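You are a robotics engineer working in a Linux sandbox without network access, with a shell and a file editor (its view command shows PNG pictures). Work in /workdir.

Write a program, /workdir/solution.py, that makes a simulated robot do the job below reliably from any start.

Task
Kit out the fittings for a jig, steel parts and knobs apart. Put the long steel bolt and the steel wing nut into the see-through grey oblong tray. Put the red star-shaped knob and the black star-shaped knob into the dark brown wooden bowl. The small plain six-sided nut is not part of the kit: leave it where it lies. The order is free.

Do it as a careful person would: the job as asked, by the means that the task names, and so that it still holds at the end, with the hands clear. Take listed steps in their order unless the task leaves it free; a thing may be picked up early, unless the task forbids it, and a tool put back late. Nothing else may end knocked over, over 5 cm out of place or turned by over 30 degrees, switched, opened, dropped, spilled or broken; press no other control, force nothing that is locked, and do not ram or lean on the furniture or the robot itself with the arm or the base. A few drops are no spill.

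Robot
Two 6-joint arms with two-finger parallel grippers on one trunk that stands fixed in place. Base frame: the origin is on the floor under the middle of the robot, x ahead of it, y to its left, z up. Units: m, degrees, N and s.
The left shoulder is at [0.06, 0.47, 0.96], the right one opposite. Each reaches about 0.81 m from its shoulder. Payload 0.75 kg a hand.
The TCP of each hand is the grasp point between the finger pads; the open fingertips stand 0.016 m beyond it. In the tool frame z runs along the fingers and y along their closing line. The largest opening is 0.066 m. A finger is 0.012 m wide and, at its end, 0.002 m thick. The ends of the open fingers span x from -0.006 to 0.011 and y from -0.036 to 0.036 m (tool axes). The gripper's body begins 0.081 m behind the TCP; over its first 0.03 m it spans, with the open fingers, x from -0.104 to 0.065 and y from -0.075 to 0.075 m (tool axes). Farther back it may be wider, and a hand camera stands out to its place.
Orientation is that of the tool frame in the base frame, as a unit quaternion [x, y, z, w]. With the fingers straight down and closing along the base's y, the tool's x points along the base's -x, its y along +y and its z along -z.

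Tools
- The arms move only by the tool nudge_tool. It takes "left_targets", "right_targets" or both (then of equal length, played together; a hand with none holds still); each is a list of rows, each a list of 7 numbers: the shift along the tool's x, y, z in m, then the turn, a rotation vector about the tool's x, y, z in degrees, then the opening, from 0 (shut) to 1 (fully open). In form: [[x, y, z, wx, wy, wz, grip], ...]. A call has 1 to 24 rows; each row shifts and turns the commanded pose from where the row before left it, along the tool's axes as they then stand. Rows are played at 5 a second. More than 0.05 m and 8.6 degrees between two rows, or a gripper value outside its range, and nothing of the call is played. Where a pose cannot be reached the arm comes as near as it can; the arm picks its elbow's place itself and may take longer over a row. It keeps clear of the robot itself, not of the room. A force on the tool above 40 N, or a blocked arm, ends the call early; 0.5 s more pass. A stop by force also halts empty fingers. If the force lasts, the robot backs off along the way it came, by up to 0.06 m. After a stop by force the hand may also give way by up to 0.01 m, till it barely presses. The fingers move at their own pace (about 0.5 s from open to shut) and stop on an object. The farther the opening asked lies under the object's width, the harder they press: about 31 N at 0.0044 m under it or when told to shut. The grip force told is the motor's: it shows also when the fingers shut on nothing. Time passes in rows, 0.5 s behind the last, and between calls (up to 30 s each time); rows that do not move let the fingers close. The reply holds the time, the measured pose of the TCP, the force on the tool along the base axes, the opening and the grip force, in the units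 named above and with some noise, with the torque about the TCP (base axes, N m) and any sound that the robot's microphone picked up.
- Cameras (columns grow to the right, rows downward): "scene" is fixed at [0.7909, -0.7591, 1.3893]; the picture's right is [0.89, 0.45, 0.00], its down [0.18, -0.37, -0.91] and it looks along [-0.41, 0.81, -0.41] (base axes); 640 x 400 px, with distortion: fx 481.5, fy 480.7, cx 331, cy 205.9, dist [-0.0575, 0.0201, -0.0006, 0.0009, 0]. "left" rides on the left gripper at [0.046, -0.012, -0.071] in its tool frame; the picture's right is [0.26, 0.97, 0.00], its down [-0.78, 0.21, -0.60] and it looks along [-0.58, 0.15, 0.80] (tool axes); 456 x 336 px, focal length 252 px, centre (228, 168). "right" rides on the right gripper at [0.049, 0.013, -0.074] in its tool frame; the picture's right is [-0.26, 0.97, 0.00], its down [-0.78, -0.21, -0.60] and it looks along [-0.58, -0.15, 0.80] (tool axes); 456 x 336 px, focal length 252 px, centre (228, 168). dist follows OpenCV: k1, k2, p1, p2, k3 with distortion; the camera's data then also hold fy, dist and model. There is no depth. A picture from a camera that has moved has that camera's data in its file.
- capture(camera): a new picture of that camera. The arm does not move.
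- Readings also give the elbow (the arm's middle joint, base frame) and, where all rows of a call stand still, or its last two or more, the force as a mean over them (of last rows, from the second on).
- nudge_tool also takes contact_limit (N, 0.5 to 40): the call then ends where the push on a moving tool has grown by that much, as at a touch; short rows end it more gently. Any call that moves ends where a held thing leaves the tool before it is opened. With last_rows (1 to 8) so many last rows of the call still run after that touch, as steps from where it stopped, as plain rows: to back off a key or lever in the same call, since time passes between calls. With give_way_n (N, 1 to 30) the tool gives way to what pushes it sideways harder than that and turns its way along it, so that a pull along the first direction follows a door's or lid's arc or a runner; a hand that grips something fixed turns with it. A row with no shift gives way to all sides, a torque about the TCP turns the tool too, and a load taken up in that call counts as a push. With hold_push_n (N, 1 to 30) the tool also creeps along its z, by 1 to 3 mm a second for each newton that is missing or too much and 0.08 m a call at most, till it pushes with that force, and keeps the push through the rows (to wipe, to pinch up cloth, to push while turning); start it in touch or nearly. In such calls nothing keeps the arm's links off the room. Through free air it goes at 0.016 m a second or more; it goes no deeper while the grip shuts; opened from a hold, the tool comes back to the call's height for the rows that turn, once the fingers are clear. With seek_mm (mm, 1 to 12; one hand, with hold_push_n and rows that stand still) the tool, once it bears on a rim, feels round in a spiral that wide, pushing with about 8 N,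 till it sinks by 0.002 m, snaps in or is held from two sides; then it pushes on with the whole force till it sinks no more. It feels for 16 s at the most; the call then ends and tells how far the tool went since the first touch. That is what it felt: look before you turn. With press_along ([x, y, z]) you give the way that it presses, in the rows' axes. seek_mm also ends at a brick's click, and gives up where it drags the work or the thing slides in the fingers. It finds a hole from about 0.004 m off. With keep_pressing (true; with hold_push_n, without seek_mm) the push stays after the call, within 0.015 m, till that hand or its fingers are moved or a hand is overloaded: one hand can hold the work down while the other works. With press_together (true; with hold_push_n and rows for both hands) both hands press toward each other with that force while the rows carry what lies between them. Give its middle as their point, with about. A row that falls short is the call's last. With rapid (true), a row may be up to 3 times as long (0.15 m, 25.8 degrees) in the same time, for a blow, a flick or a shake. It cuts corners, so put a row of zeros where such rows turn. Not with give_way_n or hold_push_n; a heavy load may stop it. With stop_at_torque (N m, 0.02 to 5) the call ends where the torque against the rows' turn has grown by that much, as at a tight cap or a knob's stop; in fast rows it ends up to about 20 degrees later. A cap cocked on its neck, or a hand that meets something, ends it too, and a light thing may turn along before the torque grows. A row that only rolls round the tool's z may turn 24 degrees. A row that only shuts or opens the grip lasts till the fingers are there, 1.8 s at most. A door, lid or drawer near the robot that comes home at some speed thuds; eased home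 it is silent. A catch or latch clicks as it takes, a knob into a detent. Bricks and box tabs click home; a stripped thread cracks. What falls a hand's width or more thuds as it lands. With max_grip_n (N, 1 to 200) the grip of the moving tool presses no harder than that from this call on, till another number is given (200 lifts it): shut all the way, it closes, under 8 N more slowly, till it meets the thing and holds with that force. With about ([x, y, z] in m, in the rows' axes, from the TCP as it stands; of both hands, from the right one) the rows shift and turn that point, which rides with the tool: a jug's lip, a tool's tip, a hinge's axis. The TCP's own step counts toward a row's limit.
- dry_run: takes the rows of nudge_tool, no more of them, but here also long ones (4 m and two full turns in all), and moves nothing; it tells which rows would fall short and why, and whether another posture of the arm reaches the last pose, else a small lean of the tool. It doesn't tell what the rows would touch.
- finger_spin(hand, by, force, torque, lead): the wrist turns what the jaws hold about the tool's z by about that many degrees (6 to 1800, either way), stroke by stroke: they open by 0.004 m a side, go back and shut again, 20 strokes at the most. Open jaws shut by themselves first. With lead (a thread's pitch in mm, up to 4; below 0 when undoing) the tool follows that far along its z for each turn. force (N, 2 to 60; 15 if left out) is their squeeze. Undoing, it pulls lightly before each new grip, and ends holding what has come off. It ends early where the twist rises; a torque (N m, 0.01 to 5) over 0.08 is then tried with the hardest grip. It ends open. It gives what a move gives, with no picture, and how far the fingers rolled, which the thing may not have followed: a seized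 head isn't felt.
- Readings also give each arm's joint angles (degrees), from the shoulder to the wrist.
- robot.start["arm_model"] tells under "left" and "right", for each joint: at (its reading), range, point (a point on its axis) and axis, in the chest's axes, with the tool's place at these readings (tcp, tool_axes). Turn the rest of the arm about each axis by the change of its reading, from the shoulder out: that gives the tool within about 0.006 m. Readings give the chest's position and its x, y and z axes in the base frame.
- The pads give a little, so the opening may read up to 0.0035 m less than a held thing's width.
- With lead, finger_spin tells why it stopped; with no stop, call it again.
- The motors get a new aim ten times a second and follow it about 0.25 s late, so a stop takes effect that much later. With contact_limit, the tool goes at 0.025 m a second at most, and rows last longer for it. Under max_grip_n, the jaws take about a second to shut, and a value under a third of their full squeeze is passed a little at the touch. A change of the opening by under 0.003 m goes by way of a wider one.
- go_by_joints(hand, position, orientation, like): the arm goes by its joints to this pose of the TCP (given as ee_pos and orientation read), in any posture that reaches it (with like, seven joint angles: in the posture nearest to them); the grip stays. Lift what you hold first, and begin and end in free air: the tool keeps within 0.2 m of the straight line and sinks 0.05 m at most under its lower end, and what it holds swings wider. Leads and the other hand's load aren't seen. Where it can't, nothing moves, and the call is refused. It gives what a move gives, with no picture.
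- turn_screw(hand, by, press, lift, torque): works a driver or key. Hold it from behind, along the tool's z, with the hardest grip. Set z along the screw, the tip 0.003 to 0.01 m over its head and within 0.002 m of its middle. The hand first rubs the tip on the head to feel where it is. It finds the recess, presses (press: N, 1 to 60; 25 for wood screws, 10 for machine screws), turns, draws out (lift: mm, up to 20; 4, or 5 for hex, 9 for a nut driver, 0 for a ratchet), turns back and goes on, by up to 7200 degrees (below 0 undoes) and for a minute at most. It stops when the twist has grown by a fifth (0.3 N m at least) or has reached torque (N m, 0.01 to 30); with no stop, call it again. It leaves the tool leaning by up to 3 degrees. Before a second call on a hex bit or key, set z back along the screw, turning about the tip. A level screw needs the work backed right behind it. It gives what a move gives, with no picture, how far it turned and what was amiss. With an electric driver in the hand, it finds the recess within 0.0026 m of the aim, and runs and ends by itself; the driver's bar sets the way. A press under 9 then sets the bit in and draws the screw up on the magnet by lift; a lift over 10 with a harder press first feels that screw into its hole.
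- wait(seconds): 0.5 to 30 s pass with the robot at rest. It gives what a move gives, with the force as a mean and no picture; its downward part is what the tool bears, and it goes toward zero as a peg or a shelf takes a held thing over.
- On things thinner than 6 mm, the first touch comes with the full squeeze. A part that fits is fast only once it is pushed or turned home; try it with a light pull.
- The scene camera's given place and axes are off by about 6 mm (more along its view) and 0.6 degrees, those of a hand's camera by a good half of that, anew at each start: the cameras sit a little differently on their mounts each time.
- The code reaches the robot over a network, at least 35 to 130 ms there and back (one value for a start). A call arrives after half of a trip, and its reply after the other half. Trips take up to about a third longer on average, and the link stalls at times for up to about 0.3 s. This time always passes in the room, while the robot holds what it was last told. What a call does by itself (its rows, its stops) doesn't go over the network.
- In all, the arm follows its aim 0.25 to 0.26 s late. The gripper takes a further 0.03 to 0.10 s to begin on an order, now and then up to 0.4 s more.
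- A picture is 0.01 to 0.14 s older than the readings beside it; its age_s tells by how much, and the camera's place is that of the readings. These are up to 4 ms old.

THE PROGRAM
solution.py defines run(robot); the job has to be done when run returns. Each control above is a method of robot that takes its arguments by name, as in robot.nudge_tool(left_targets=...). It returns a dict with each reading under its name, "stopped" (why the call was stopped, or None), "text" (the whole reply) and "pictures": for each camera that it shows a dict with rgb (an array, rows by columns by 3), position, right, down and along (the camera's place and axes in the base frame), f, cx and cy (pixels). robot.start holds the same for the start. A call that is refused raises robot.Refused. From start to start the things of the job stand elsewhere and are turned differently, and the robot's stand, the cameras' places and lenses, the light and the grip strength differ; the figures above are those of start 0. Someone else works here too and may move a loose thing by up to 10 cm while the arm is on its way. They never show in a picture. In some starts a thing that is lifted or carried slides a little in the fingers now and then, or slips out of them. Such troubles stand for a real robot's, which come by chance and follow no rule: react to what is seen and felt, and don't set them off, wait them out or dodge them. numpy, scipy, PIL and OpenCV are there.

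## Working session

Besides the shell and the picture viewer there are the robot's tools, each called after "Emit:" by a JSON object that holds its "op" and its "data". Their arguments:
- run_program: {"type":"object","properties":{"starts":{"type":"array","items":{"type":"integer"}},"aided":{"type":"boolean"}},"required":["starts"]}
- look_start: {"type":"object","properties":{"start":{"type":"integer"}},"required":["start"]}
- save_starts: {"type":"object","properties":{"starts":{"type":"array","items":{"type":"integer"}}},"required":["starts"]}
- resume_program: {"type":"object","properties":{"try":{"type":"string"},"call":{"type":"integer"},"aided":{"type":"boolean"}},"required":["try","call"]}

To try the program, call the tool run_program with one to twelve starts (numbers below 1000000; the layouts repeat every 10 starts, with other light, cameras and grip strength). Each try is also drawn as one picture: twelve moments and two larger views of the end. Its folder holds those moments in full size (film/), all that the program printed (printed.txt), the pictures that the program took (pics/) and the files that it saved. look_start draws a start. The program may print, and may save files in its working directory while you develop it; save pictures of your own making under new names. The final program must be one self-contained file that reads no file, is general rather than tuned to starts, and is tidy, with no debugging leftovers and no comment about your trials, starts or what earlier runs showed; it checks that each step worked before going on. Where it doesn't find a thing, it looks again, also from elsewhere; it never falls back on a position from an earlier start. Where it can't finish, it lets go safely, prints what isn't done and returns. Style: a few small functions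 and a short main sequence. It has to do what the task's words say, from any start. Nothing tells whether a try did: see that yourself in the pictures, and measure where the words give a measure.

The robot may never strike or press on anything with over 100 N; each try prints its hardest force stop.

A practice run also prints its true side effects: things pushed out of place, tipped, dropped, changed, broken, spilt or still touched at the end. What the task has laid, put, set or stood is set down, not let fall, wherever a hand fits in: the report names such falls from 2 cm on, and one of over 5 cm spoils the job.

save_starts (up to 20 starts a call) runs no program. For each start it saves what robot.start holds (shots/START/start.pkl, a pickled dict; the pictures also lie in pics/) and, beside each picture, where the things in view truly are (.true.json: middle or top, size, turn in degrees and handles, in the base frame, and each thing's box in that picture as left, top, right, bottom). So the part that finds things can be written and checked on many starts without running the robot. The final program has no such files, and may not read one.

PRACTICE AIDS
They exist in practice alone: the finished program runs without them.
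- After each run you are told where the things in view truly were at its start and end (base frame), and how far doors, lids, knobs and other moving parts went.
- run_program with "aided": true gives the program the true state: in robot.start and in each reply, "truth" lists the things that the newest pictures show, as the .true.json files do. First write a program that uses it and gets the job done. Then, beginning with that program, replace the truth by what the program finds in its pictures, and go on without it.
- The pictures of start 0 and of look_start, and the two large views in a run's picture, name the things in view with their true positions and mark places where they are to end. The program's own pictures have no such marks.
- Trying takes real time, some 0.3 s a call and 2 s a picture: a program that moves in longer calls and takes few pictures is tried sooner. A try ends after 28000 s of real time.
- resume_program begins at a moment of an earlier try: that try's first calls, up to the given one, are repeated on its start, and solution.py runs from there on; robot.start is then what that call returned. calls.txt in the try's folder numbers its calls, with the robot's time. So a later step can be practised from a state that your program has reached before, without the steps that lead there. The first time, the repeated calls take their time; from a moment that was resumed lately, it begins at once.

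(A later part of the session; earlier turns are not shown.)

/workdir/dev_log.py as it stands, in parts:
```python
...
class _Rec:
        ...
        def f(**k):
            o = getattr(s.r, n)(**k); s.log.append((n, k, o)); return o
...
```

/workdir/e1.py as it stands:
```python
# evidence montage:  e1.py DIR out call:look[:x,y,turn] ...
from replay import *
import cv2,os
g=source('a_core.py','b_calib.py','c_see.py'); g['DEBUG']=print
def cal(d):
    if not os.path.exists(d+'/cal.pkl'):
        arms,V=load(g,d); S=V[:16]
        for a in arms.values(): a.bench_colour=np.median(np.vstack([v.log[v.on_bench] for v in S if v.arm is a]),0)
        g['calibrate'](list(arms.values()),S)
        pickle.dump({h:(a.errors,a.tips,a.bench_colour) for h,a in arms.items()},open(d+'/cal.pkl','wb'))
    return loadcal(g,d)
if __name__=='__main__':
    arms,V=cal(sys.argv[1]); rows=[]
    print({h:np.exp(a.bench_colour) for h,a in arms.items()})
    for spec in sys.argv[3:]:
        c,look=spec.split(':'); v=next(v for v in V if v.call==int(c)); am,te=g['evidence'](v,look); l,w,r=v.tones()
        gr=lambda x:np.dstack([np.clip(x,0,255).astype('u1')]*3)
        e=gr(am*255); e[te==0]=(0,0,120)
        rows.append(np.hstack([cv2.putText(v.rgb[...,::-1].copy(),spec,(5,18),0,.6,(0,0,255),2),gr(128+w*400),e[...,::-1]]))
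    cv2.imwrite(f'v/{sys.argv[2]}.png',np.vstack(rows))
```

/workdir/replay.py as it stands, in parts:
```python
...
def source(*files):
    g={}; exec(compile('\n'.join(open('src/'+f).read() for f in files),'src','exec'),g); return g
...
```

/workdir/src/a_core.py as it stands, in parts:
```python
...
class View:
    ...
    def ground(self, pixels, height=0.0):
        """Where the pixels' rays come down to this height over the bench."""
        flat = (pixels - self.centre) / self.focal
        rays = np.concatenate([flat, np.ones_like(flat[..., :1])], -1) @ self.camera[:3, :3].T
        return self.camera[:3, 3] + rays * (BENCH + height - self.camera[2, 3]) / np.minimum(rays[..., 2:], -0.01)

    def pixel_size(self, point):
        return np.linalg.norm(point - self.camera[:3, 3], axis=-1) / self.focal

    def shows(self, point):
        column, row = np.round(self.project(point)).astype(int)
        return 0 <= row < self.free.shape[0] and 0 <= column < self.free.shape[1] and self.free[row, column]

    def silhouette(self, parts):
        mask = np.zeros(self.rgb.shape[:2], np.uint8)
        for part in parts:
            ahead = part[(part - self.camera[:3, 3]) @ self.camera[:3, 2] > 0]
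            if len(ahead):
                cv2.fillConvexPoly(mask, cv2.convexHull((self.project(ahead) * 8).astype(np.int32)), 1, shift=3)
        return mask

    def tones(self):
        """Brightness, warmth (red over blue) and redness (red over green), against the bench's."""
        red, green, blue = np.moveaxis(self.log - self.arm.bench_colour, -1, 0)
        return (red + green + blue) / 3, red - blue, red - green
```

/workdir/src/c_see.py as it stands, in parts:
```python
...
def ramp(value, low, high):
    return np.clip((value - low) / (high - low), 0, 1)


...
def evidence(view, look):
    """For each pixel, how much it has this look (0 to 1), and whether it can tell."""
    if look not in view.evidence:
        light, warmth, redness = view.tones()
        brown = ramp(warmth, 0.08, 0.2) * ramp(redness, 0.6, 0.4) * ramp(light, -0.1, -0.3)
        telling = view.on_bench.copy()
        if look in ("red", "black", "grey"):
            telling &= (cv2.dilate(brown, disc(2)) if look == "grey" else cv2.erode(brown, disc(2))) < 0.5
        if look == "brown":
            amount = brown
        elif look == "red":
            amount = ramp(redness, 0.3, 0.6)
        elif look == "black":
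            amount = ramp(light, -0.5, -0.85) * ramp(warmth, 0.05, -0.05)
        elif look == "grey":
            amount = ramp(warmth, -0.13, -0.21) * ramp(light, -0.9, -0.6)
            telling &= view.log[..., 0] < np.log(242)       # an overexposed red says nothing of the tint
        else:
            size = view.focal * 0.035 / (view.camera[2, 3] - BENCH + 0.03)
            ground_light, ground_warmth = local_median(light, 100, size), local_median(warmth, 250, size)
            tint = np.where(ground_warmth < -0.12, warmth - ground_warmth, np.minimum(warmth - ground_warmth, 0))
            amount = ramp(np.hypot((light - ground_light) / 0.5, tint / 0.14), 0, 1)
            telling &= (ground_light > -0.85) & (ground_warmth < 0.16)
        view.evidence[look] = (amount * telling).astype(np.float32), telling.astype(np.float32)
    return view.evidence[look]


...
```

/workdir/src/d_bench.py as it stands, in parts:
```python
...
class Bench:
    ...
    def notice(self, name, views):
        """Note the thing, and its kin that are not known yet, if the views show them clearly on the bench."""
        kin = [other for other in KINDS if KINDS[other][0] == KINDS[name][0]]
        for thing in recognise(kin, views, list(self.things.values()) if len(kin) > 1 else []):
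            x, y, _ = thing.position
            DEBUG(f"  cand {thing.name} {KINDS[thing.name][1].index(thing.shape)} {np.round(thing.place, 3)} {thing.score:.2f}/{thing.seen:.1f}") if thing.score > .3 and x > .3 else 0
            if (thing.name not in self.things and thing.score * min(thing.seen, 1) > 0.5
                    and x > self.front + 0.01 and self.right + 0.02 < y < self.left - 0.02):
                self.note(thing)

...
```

View /workdir/v/a.png

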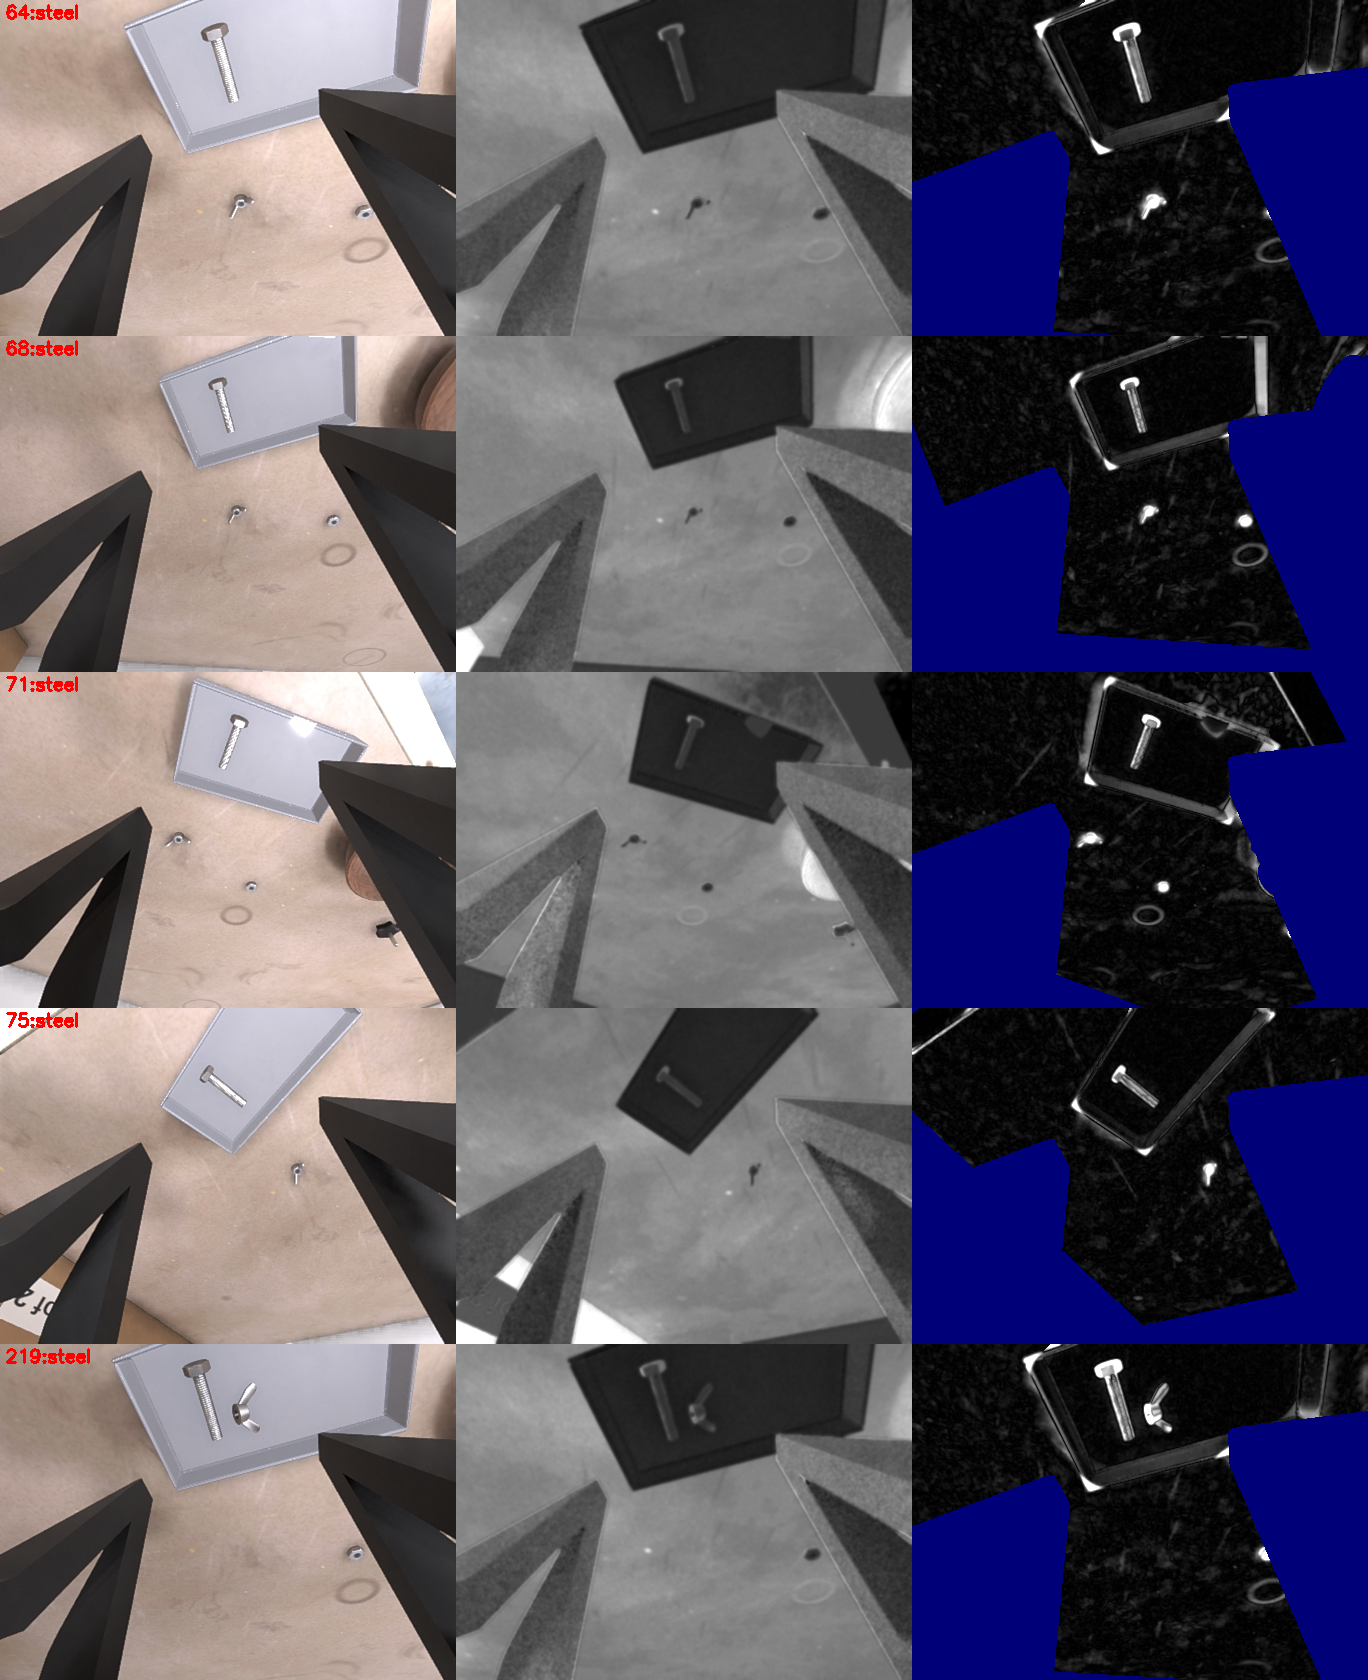

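```bash
cd /workdir && grep -v "    go " runs/010_start31/printed.txt | sed -n '/grasp wing nut/,/gripped wing/p' | head -24; sed -n '/^\[147 /,/^\[190 /p' runs/010_start36/printed.txt | cut -c1-130; grep -v "    go " runs/010_start30/printed.txt | head -12;  grep -v "    go " runs/010_start30/printed.txt | sed -n '/grasp black/,/gripped black/p'
```

```text
[66 117s]  grasp wing nut right margin 3 tilt 40 heading 37 yaw 33 open 0.037 D 0.572
[73 128s]   follow tray [ 0.  -1.3 -1.4  0. ] 0.93/1.0
[74 128s]   follow wing nut [ 0.  -1.   2.9  0. ] 0.83/1.0
[76 131s]   follow wing nut [-0.5 -0.5  0.   0. ] 0.83/1.0
[78 134s]   follow wing nut [-0.5  0.  -1.4  0. ] 0.71/1.0
[80 136s]   follow wing nut [-0.5  0.  -1.4  0. ] 0.45/1.0
[80 136s]   cand wing nut 0 [ 0.607 -0.064  2.568  0.   ] 0.45/1.0
[80 136s]   cand bolt 0 [ 0.68  -0.133  5.461  0.   ] 0.39/0.4
[80 136s]   cand wing nut 0 [ 0.587 -0.017  3.044  0.   ] 0.38/0.3
wing nut: it is not where it was
[88 148s]   cand wing nut 0 [ 0.611 -0.063  0.623  0.   ] 0.85/1.0
[88 148s]  grasp wing nut right margin 3 tilt 40 heading 36 yaw 36 open 0.037 D 0.572
[94 157s]   follow tray [ 0.   0.  -2.1  0. ] 0.93/1.0
[95 157s]   follow wing nut [0. 0. 0. 0.] 0.83/1.0
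[98 162s]   follow wing nut [-0.5 -0.5  1.4  0. ] 0.82/1.0
[100 165s]   follow wing nut [-1.   0.  -1.4  0. ] 0.72/1.0
[102 167s]   follow wing nut [-1.   0.  -2.9  0. ] 0.45/1.0
[103 169s]  gripped wing nut 0.0117 26.6 at [ 6.9  0.7 11.9]
[147 236s]  gripped black knob 0.0064 32.8 at [ 3.3 -0.4  8. ]
[147 236s]  release cost 21.3 tilt 24 load [-0.017  0.024  0.034] bottom 0.017 D 0.475 back 0.000 wide 0.002
[148 241s]    go left err [-0.6  0.5 11.3] turn 1.1 D 0.567 F [-14.4, 11.4, -11.7] open 0.0064 
[149 242s]    go left err [-0.9 -0.3  7.7] turn 1.0 D 0.567 F [4.6, -3.2, 7.9] open 0.0064 
[150 245s]    go left err [ 0.3 -1.5 -1.3] turn 0.8 D 0.505 F [14.8, -17.7, 6.2] open 0.0064 
[151 246s]    go left err [-1.6 -1.6 -0.5] turn 0.2 D 0.503 F [11.0, -18.8, 5.0] open 0.0064 
[152 246s]   follow bowl [ 0.  -2.7  0.   0. ] 0.71/1.0
[153 248s]    go left err [0.8 0.2 2.2] turn 0.4 D 0.484 F [1.3, -3.4, 7.4] open 0.0064 
[154 249s]    go left err [ 3.  -0.4  3. ] turn 0.6 D 0.475 F [2.6, -3.5, 9.1] open 0.0064 
[155 250s]    go left err [1.  0.2 0.3] turn 0.3 D 0.475 F [2.7, -3.6, 8.0] open 0.0064 
[156 250s]   follow bowl [-1.8 12.8  0.   0. ] 0.72/0.8
[157 252s]    go left err [ 0.  -3.3 -7.4] turn 1.1 D 0.503 F [1.4, 0.0, -9.2] open 0.0064 
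[158 253s]    go left err [-0.7 -2.5  2.1] turn 0.5 D 0.503 F [14.2, -18.6, 6.3] open 0.0064 
[159 254s]    go right err [ 1.6  3.  -3.4] turn 0.3 D 0.492 F [-4.9, -10.7, -13.9] open 0.0658 
[159 254s]  release cost 19.6 tilt 8 load [-0.013  0.018  0.038] bottom 0.024 D 0.539 back 0.000 wide 0.018
[160 260s]    go left err [-2.4 -1.5  1.5] turn 1.6 D 0.563 F [-16.4, 23.1, -12.0] open 0.0064 
[161 261s]    go left err [ 1.7 -0.2 -2.1] turn 0.4 D 0.563 F [12.5, -21.0, 5.5] open 0.0064 
[162 261s]   follow bowl [  0.9 -13.7   0.    0. ] 0.74/1.0
[163 262s]    go right err [ 0.9 -2.9  4.4] turn 0.7 D 0.486 F [3.4, 12.6, 13.0] open 0.0658 
[164 264s]    go right err [ 2.   2.6 -3.5] turn 0.7 D 0.486 F [0.0, -1.9, 1.7] open 0.0658 
[164 264s]  release cost 21.3 tilt 24 load [-0.022  0.018  0.034] bottom 0.017 D 0.481 back 0.000 wide 0.002
[165 268s]    go left err [0.5 0.9 2.5] turn 0.4 D 0.567 F [-8.2, 11.6, -5.5] open 0.0065 
[166 270s]    go left err [ 2.7  1.3 -6.2] turn 1.3 D 0.511 F [13.3, -19.7, 6.2] open 0.0065 
[167 271s]    go left err [-1.6 -0.1 -0.8] turn 0.6 D 0.509 F [-3.4, 7.4, -9.7] open 0.0065 
[168 271s]   follow bowl [1.4 1.8 0.  0. ] 0.73/1.0
[169 273s]    go left err [ 1.3 -1.4  5.3] turn 0.7 D 0.490 F [1.1, -2.2, 8.1] open 0.0065 
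[170 274s]    go left err [ 1.6 -1.1  1.6] turn 0.3 D 0.490 F [1.8, -1.7, 4.2] open 0.0065 
[171 275s]    go left err [ 0.   1.4 -0.3] turn 0.3 D 0.481 F [1.4, 0.0, 6.1] open 0.0065 
[172 275s]   follow bowl [-3.2 13.2  0.   0. ] 0.71/0.8
[173 277s]    go left err [-0.7 -4.2 -2.5] turn 0.8 D 0.509 F [-2.1, 3.2, -9.8] open 0.0065 
[174 278s]    go right err [ 1.9  2.8 -4.3] turn 0.7 D 0.491 F [-5.3, -11.0, -12.1] open 0.0658 
[175 279s]    go right err [-0.6 -0.   0.4] turn 0.2 D 0.491 F [3.0, 2.5, -4.4] open 0.0658 
[175 279s]  release cost 19.6 tilt 4 load [-0.017  0.024  0.033] bottom 0.018 D 0.541 back 0.000 wide 0.006
[176 286s]    go left err [-0.6 -4.1  0. ] turn 2.2 D 0.570 F [-15.6, 19.2, -11.4] open 0.0065 
[177 287s]    go left err [ 1.3  1.6 -0. ] turn 0.3 D 0.567 F [2.6, -2.2, 5.6] open 0.0065 
[178 287s]   follow bowl [  0.5 -12.8   0.    0. ] 0.75/1.0
[179 288s]    go right err [-1.8  1.2 -0.8] turn 0.3 D 0.486 F [5.6, 10.8, 11.4] open 0.0658 
[179 288s]  release cost 21.1 tilt 20 load [-0.017  0.024  0.036] bottom 0.019 D 0.489 back 0.000 wide 0.004
[180 294s]    go left err [ 1.2 -0.1 -3.7] turn 2.3 D 0.518 F [14.2, -19.1, 6.6] open 0.0065 
[181 295s]    go left err [-0.5 -1.1  0.8] turn 0.3 D 0.516 F [13.1, -21.0, 7.6] open 0.0065 
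[182 295s]   follow bowl [0. 0. 0. 0.] 0.72/1.0
[183 296s]    go left err [-0.3  1.   2.3] turn 0.5 D 0.498 F [10.5, -17.6, 4.9] open 0.0065 
[184 298s]    go left err [1.3 0.7 3.2] turn 0.6 D 0.489 F [0.8, -3.4, 7.7] open 0.0065 
[185 299s]    go left err [0.7 0.6 2.6] turn 0.2 D 0.489 F [-9.4, 14.5, -4.2] open 0.0065 
[186 299s]   follow bowl [2.3 4.6 0.  0. ] 0.68/0.9
[188 303s]    go left err [ 1.6 -0.4  3.3] turn 0.3 D 0.498 F [-3.0, 4.7, -8.7] open 0.0243 
[189 305s]    go left err [-0.1 -1.9 -5. ] turn 0.6 D 0.516 F [0.2, 1.1, -10.2] open 0.0243 
[191 307s]    go right err [ 3.2  0.6 -3.7] turn 1.0 D 0.499 F [-3.7, -10.8, -15.8] open 0.0658 
[192 308s]    go right err [-1.6 -1.7  5. ] turn 1.1 D 0.499 F [6.5, 11.7, 14.7] open 0.0658 
[193 309s]    go left err [-0.5 -0.6  0.5] turn 1.4 D 0.585 F [-16.7, 25.5, -15.7] open 0.0658 
[194 310s]    go left err [ 1.  -1.1 -1.7] turn 0.3 D 0.585 F [12.2, -17.2, 6.4] open 0.0658 
[195 310s]  confirm black knob 0 [ 7. -9. 10.] 0.83/1.0
[195 310s]   follow bowl [0.5 4.1 0.  0. ] 0.86/0.9
[196 314s]    go left err [-6.3 -0.5  1.1] turn 0.8 D 0.554 F [7.7, -20.2, 18.4] open 0.0658 
[197 315s]    go left err [ 0.2 -0.8 -0.9] turn 0.4 D 0.554 F [-7.9, 17.1, -17.9] open 0.0658 
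[198 318s]    go right err [ 2.4  7.3 -6.3] turn 1.1 D 0.529 F [-15.0, -14.6, -10.7] open 0.0658 
[199 318s]    go right err [-0.  -0.5  1.1] turn 0.3 D 0.529 F [14.8, 15.7, 9.1] open 0.0658 
[200 318s]  confirm bolt 0 [ 0. -0.  0.] 0.58/1.0
[200 318s]   follow tray [-1.9  0.  -1.4  0. ] 0.92/1.0
[201 322s]    go left err [1.1 0.4 0.5] turn 0.3 D 0.553 F [8.8, -19.3, 14.4] open 0.0658 
[202 323s]    go right err [ 2.6 -3.2  0.8] turn 0.4 D 0.584 F [-22.8, -20.0, -15.7] open 0.0658 
[203 323s]  confirm wing nut 0 [-0. -0.  0.] 0.56/1.0
[203 323s]   follow tray [1.3 0.  0.7 0. ] 0.93/0.4
[204 328s]    go right err [-5.   1.6 12.2] turn 0.9 D 0.503 F [6.7, 12.2, 15.6] open 0.0658 
[205 329s]    go right err [-0.2  1.4  0.6] turn 0.3 D 0.503 F [4.4, 12.8, 15.1] open 0.0658 
[206 331s]    go left err [ 3.8 -0.6 -4.5] turn 1.3 D 0.570 F [-15.8, 22.7, -13.9] open 0.0658 
[207 332s]    go left err [ 1.6 -2.3 -2.4] turn 0.4 D 0.570 F [18.8, -24.8, 13.0] open 0.0658 
[208 332s]  confirm red knob 1 [-4.  4. 14.] 0.80/1.0
[208 332s]   follow bowl [0.5 0.  0.  0. ] 0.83/0.8
[209 336s]    go right err [ 1.4  2.9 -3.9] turn 0.7 D 0.506 F [-4.8, -11.0, -12.6] open 0.0658 
[210 337s]    go right err [-2.  -1.6  4.3] turn 0.7 D 0.506 F [3.4, 1.8, -4.6] open 0.0658 
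[211 338s]    go left err [-1.6  0.8  2.9] turn 0.4 D 0.574 F [-13.5, 21.2, -13.0] open 0.0658 
[212 338s]  confirm black knob 0 [0. 0. 0.] 0.81/1.0
[212 338s]   follow bowl [0. 0. 0. 0.] 0.85/1.0
[213 342s]    go right err [ 1.2 -4.8  9.2] turn 2.7 D 0.491 F [0.7, 0.7, 5.0] open 0.0658 
[214 343s]    go right err [ 0.7  0.5 -1.8] turn 0.3 D 0.491 F [2.3, 0.3, 8.7] open 0.0658 
[215 346s]    go left err [-0.9 -1.8 10.1] turn 0.9 D 0.485 F [10.7, -10.3, 10.1] open 0.0658 
[216 347s]    go left err [ 0.1 -0.9 -0.2] turn 0.5 D 0.485 F [11.7, -10.7, 11.8] open 0.0658 
The bolt is in the tray.
The wing nut is in the tray.
The red knob is in the bowl.
The black knob is in the bowl.
[34 46s] extent 0.331 -0.531 0.595
[34 46s]   cand tray 0 [ 0.59  -0.162  2.88   0.   ] 0.92/2.1
[34 46s]   cand bowl 0 [0.518 0.061 0.    0.   ] 0.95/2.4
[34 46s]   cand red knob 0 [0.456 0.204 0.    0.   ] 0.79/2.6
[34 46s]   cand black knob 1 [0.714 0.216 2.715 0.   ] 0.78/2.6
[34 46s]   cand nut 0 [ 0.738 -0.062  0.     0.   ] 0.78/3.0
[34 46s]   cand bolt 0 [ 0.493 -0.335  5.523  0.   ] 0.65/3.0
[34 46s]   cand wing nut 0 [ 0.574 -0.274  1.794  0.   ] 0.64/2.8
[34 46s]   cand bolt 0 [0.737 0.211 5.534 0.   ] 0.52/3.0
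[34 46s]   cand nut 0 [ 0.321 -0.101  0.     0.   ] 0.49/1.2
[34 46s]  grasp bolt right margin 3 tilt 20 heading -38 yaw 316 open 0.066 D 0.451
[41 82s]   follow tray [ 2.6  0.  -2.9  0. ] 0.89/1.0
[136 209s]  grasp black knob left margin 3 tilt 48 heading -26 yaw 156 open 0.066 D 0.568
[142 218s]   follow bowl [-0.5 -5.5  0.   0. ] 0.86/1.0
[143 218s]   follow black knob [-17.6   6.1 -45.8   0. ] 0.58/1.0
[143 218s]   cand black knob 0 [0.73  0.208 0.    0.   ] 0.81/1.0
black knob: it is not where it was
[143 218s]  grasp black knob left margin 3 tilt 54 heading -21 yaw 0 open 0.066 D 0.569
[148 225s]   follow bowl [-0.5 -5.5  0.   0. ] 0.85/1.0
[149 225s]   follow black knob [-1.1  0.   0.   0. ] 0.83/1.0
[151 228s]   follow black knob [0.  0.6 0.  0. ] 0.83/1.0
[153 230s]   follow black knob [-0.6 -0.6  0.   0. ] 0.80/1.0
[155 232s]   follow black knob [-1.1  0.6  0.   0. ] 0.74/1.0
[156 234s]  gripped black knob 0.0067 32.7 at [3.8 0.7 6.9]
```

```bash
cd /workdir && cat > e7.py <<'EOF'
# e7.py out DIR:call:look ...   (rgb + evidence, two per row)
import sys; from e1 import *
rows=[];cache={}
for spec in sys.argv[2:]:
    d,c,look=spec.split(':'); d=glob.glob(f'runs/{d}')[0]
    if d not in cache: cache[d]=cal(d)
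    arms,V=cache[d]; v=next(v for v in V if v.call==int(c)) if int(c)>0 else V[-int(c)]
    am,te=g['evidence'](v,look); e=np.dstack([(am*255).astype('u1')]*3); e[te==0]=(120,0,0)
    rows.append(np.hstack([cv2.putText(v.rgb[...,::-1].copy(),spec,(5,18),0,.6,(0,0,255),2),e]))
if len(rows)%2: rows.append(rows[0]*0)
cv2.imwrite(f'v/{sys.argv[1]}.png',np.vstack([np.hstack(rows[i:i+2]) for i in range(0,len(rows),2)]))
EOF
python3 e7.py a 010_start36:152:brown 010_start36:156:brown 010_start31:78:steel 010_start31:80:steel 010_start30:-11:black 010_start30:-12:black 010_start30:-13:black 010_start30:143:black
```

```text
(no output)
```

View /workdir/v/a.png

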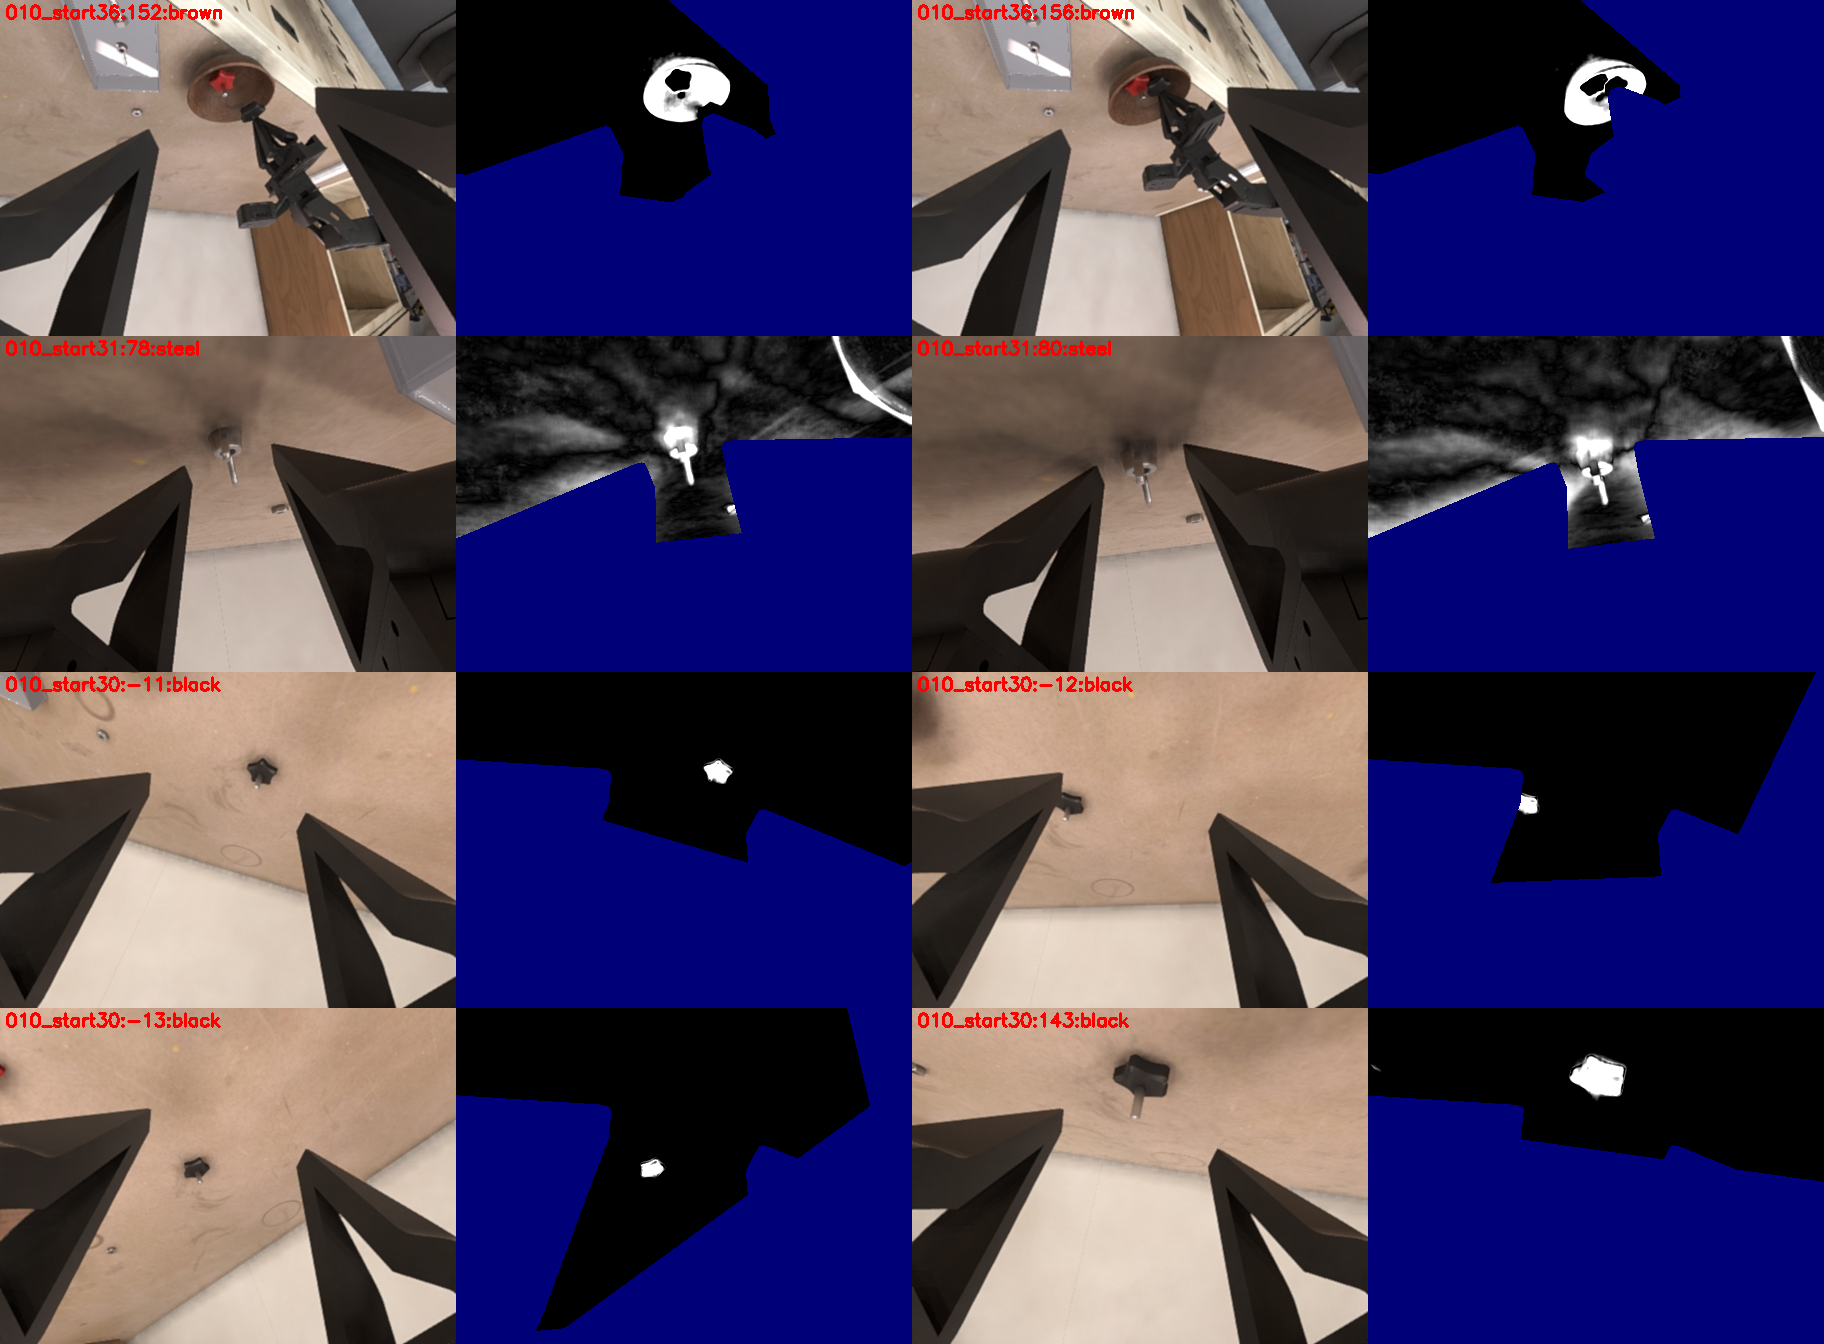

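```bash
cd /workdir && cat > e8.py <<'EOF'
from e1 import *
import re
H={k:np.zeros((70,70)) for k in('knob','bowl','bench')}
for d in sorted(glob.glob('runs/009*')+glob.glob('runs/010*')):
    txt=open(d+'/printed.txt').read()
    arms,V=cal(d); S=V[:16]
    th={n:g['recognise']([n],S,[])[0] for n in('bowl','black knob','tray','red knob')}
    m=re.search(r'\[(\d+) \d+s\]  gripped black',txt); end=int(m.group(1)) if m else 260
    m=re.search(r'\[(\d+) \d+s\]  gripped red',txt); endr=int(m.group(1))
    moved_='black knob: it is not where' in txt and not d.endswith('32')
    for v in V:
        if v.call>end: break
        l,w,r=v.tones(); sil={n:v.silhouette([g['moved'](t.pose,p) for p in t.shape.parts]) for n,t in th.items()}
        def add(k,m):
            m=m&v.on_bench
            if m.sum()>30: H[k]+=np.histogram2d(l[m],w[m],bins=70,range=[[-2.8,0],[-.6,.8]])[0]/(m.sum() if k!='bench' else 1e4)
        px=v.pixel_size(th['black knob'].position)
        if not(moved_ and v.call>34): add('knob',cv2.erode(sil['black knob'],g['disc'](int(.004/px)+1))>0)
        if v.call<endr: add('bowl',cv2.erode(sil['bowl'],g['disc'](int(.004/v.pixel_size(th['bowl'].position))+1))>0)
        if v.call<=34 or v.arm.side=='left' and not moved_: 
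            sp=v.ground(np.stack(np.meshgrid(np.arange(456),np.arange(336)),-1))
            add('bench',(cv2.dilate(sum(sil.values()),g['disc'](int(.004/px)+3))==0)&(sp[...,0]>.46)&(sp[...,0]<.9)&(sp[...,1]>.0)&(sp[...,1]<.4))
    print(d,flush=True)
pickle.dump(H,open('H.pkl','wb'))
ims=[]
for k,h in H.items():
    im=cv2.applyColorMap(np.clip(255+60*np.log10(h/h.max()+1e-9)*(1 if k!='bench' else .6),0,255).astype('u1'),cv2.COLORMAP_JET); im=cv2.resize(im,None,fx=8,fy=8,interpolation=0)
    for l in np.arange(-2.8,0,.4): y=int((l+2.8)/2.8*560); cv2.line(im,(0,y),(560,y),(255,255,255)); cv2.putText(im,f'{l:.1f}',(0,y+14),0,.5,(255,255,255))
    for w in np.arange(-.6,.8,.2): x=int((w+.6)/1.4*560); cv2.line(im,(x,0),(x,560),(255,255,255)); cv2.putText(im,f'{w:.1f}',(x,555),0,.5,(255,255,255))
    ims.append(cv2.putText(im,k,(440,30),0,1,(255,255,255),2))
cv2.imwrite('v/a.png',np.hstack(ims))
EOF
time python3 e8.py
```

```text
runs/009_start25
runs/009_start26
runs/009_start28
runs/009_start29
runs/010_start30
runs/010_start31
runs/010_start32
runs/010_start33
runs/010_start34
runs/010_start35
runs/010_start36
runs/010_start37
real	2m40.999s
user	2m44.509s
sys	0m4.453s
```

View /workdir/v/a.png

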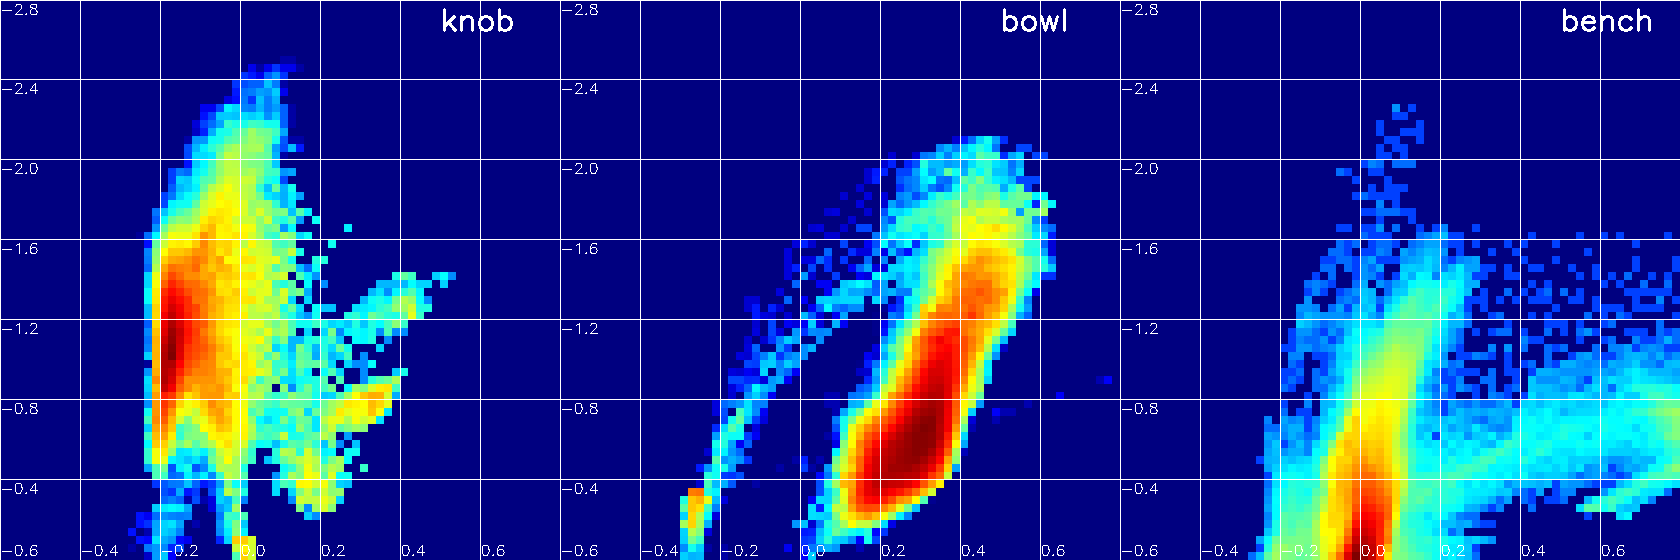

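```bash
cd /workdir && cat > e9.py <<'EOF'
from e1 import *
import re
src=open('src/c_see.py').read()
def variant(*pairs):
    s=src
    for a,b in pairs: assert a in s; s=s.replace(a,b)
    h=source('a_core.py','b_calib.py'); exec(s,h); return h
B0="ramp(warmth, 0.08, 0.2)"; K0="ramp(warmth, 0.05, -0.05)"
VAR={'old':variant(),'new':variant((B0,"ramp(warmth + 0.1 * light, 0.04, 0.14)"),(K0,"ramp(warmth + 0.18 * light, -0.14, -0.24)")),
 'new2':variant((B0,"ramp(warmth + 0.15 * light, 0.0, 0.1)"),(K0,"ramp(warmth + 0.18 * light, -0.11, -0.21)"))}
for d in sorted(glob.glob('runs/009*')+glob.glob('runs/010*')):
    txt=open(d+'/printed.txt').read()
    arms,V=cal(d); S=V[:16]
    m=re.search(r'\[(\d+) \d+s\]  gripped black',txt); end=int(m.group(1)) if m else 210
    endr=int(re.search(r'\[(\d+) \d+s\]  gripped red',txt).group(1))
    calls=[int(c) for c in re.findall(r'\[(\d+) \d+s\]   follow black',txt) if int(c)<=end][-4:]
    out=d[-7:]
    for k,h in VAR.items():
        for v in V: v.evidence={}
        bowl=h['recognise'](['bowl'],S,[])[0]; kn=h['recognise'](['black knob'],S,[])[0]
        fits=[h['settle'](bowl,[v],.007) for v in V if v.call<endr and v.shows(bowl.position)]
        fits=[f for f in fits if f.seen>.7]; P=np.array([f.position[:2] for f in fits])*1000
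        W=[v for v in V if v.call in calls]; t=h['recognise'](['black knob'],W[:1],[])[0]; sc=[]
        for i in range(len(W)):
            t=h['settle'](t,W[max(0,i-1):i+1],.002); sc.append(h['contrast'](t,W[i])[0])
        out+=f" | {k} bowl {np.sqrt(P.var(0).sum()):.1f} {np.mean([f.score for f in fits]):.2f} knob {h['KNOB'].index(kn.shape)} {kn.score:.2f} {min(sc):.2f}"
    print(out,flush=True)
EOF
time python3 e9.py
```

```text
start25 | old bowl 3.5 0.95 knob 0 0.77 0.80 | new bowl 2.6 0.96 knob 0 0.75 0.78 | new2 bowl 2.7 0.96 knob 0 0.78 0.80
start26 | old bowl 5.7 0.84 knob 0 0.75 0.84 | new bowl 3.5 0.90 knob 0 0.75 0.85 | new2 bowl 1.7 0.91 knob 0 0.77 0.86
start28 | old bowl 4.6 0.93 knob 0 0.83 0.81 | new bowl 3.1 0.94 knob 0 0.81 0.80 | new2 bowl 2.9 0.94 knob 0 0.82 0.81
start29 | old bowl 4.3 0.88 knob 0 0.79 0.85 | new bowl 3.1 0.94 knob 0 0.77 0.84 | new2 bowl 3.0 0.96 knob 0 0.81 0.86
start30 | old bowl 7.3 0.90 knob 1 0.78 0.75 | new bowl 6.1 0.92 knob 1 0.77 0.80 | new2 bowl 6.4 0.92 knob 0 0.73 0.83
start31 | old bowl 2.4 0.96 knob 0 0.78 0.81 | new bowl 2.1 0.97 knob 0 0.76 0.79 | new2 bowl 1.6 0.96 knob 0 0.79 0.81
start32 | old bowl 3.2 0.94 knob 0 0.74 0.43 | new bowl 2.3 0.96 knob 0 0.72 0.84 | new2 bowl 2.3 0.96 knob 0 0.77 0.84
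start33 | old bowl 3.7 0.95 knob 0 0.74 0.73 | new bowl 2.8 0.96 knob 0 0.72 0.87 | new2 bowl 2.0 0.96 knob 0 0.76 0.89
start34 | old bowl 4.4 0.80 knob 0 0.74 0.84 | new bowl 3.3 0.89 knob 0 0.75 0.86 | new2 bowl 2.7 0.92 knob 0 0.78 0.88
start35 | old bowl 4.1 0.93 knob 0 0.76 0.81 | new bowl 3.1 0.95 knob 0 0.74 0.80 | new2 bowl 2.8 0.95 knob 0 0.77 0.81
start36 | old bowl 6.8 0.82 knob 0 0.79 0.85 | new bowl 4.7 0.87 knob 0 0.78 0.85 | new2 bowl 3.5 0.89 knob 0 0.81 0.87
start37 | old bowl 3.2 0.92 knob 0 0.72 0.73 | new bowl 2.3 0.94 knob 1 0.75 0.80 | new2 bowl 2.0 0.95 knob 0 0.71 0.84
real	1m15.508s
user	1m12.799s
sys	0m3.441s
```

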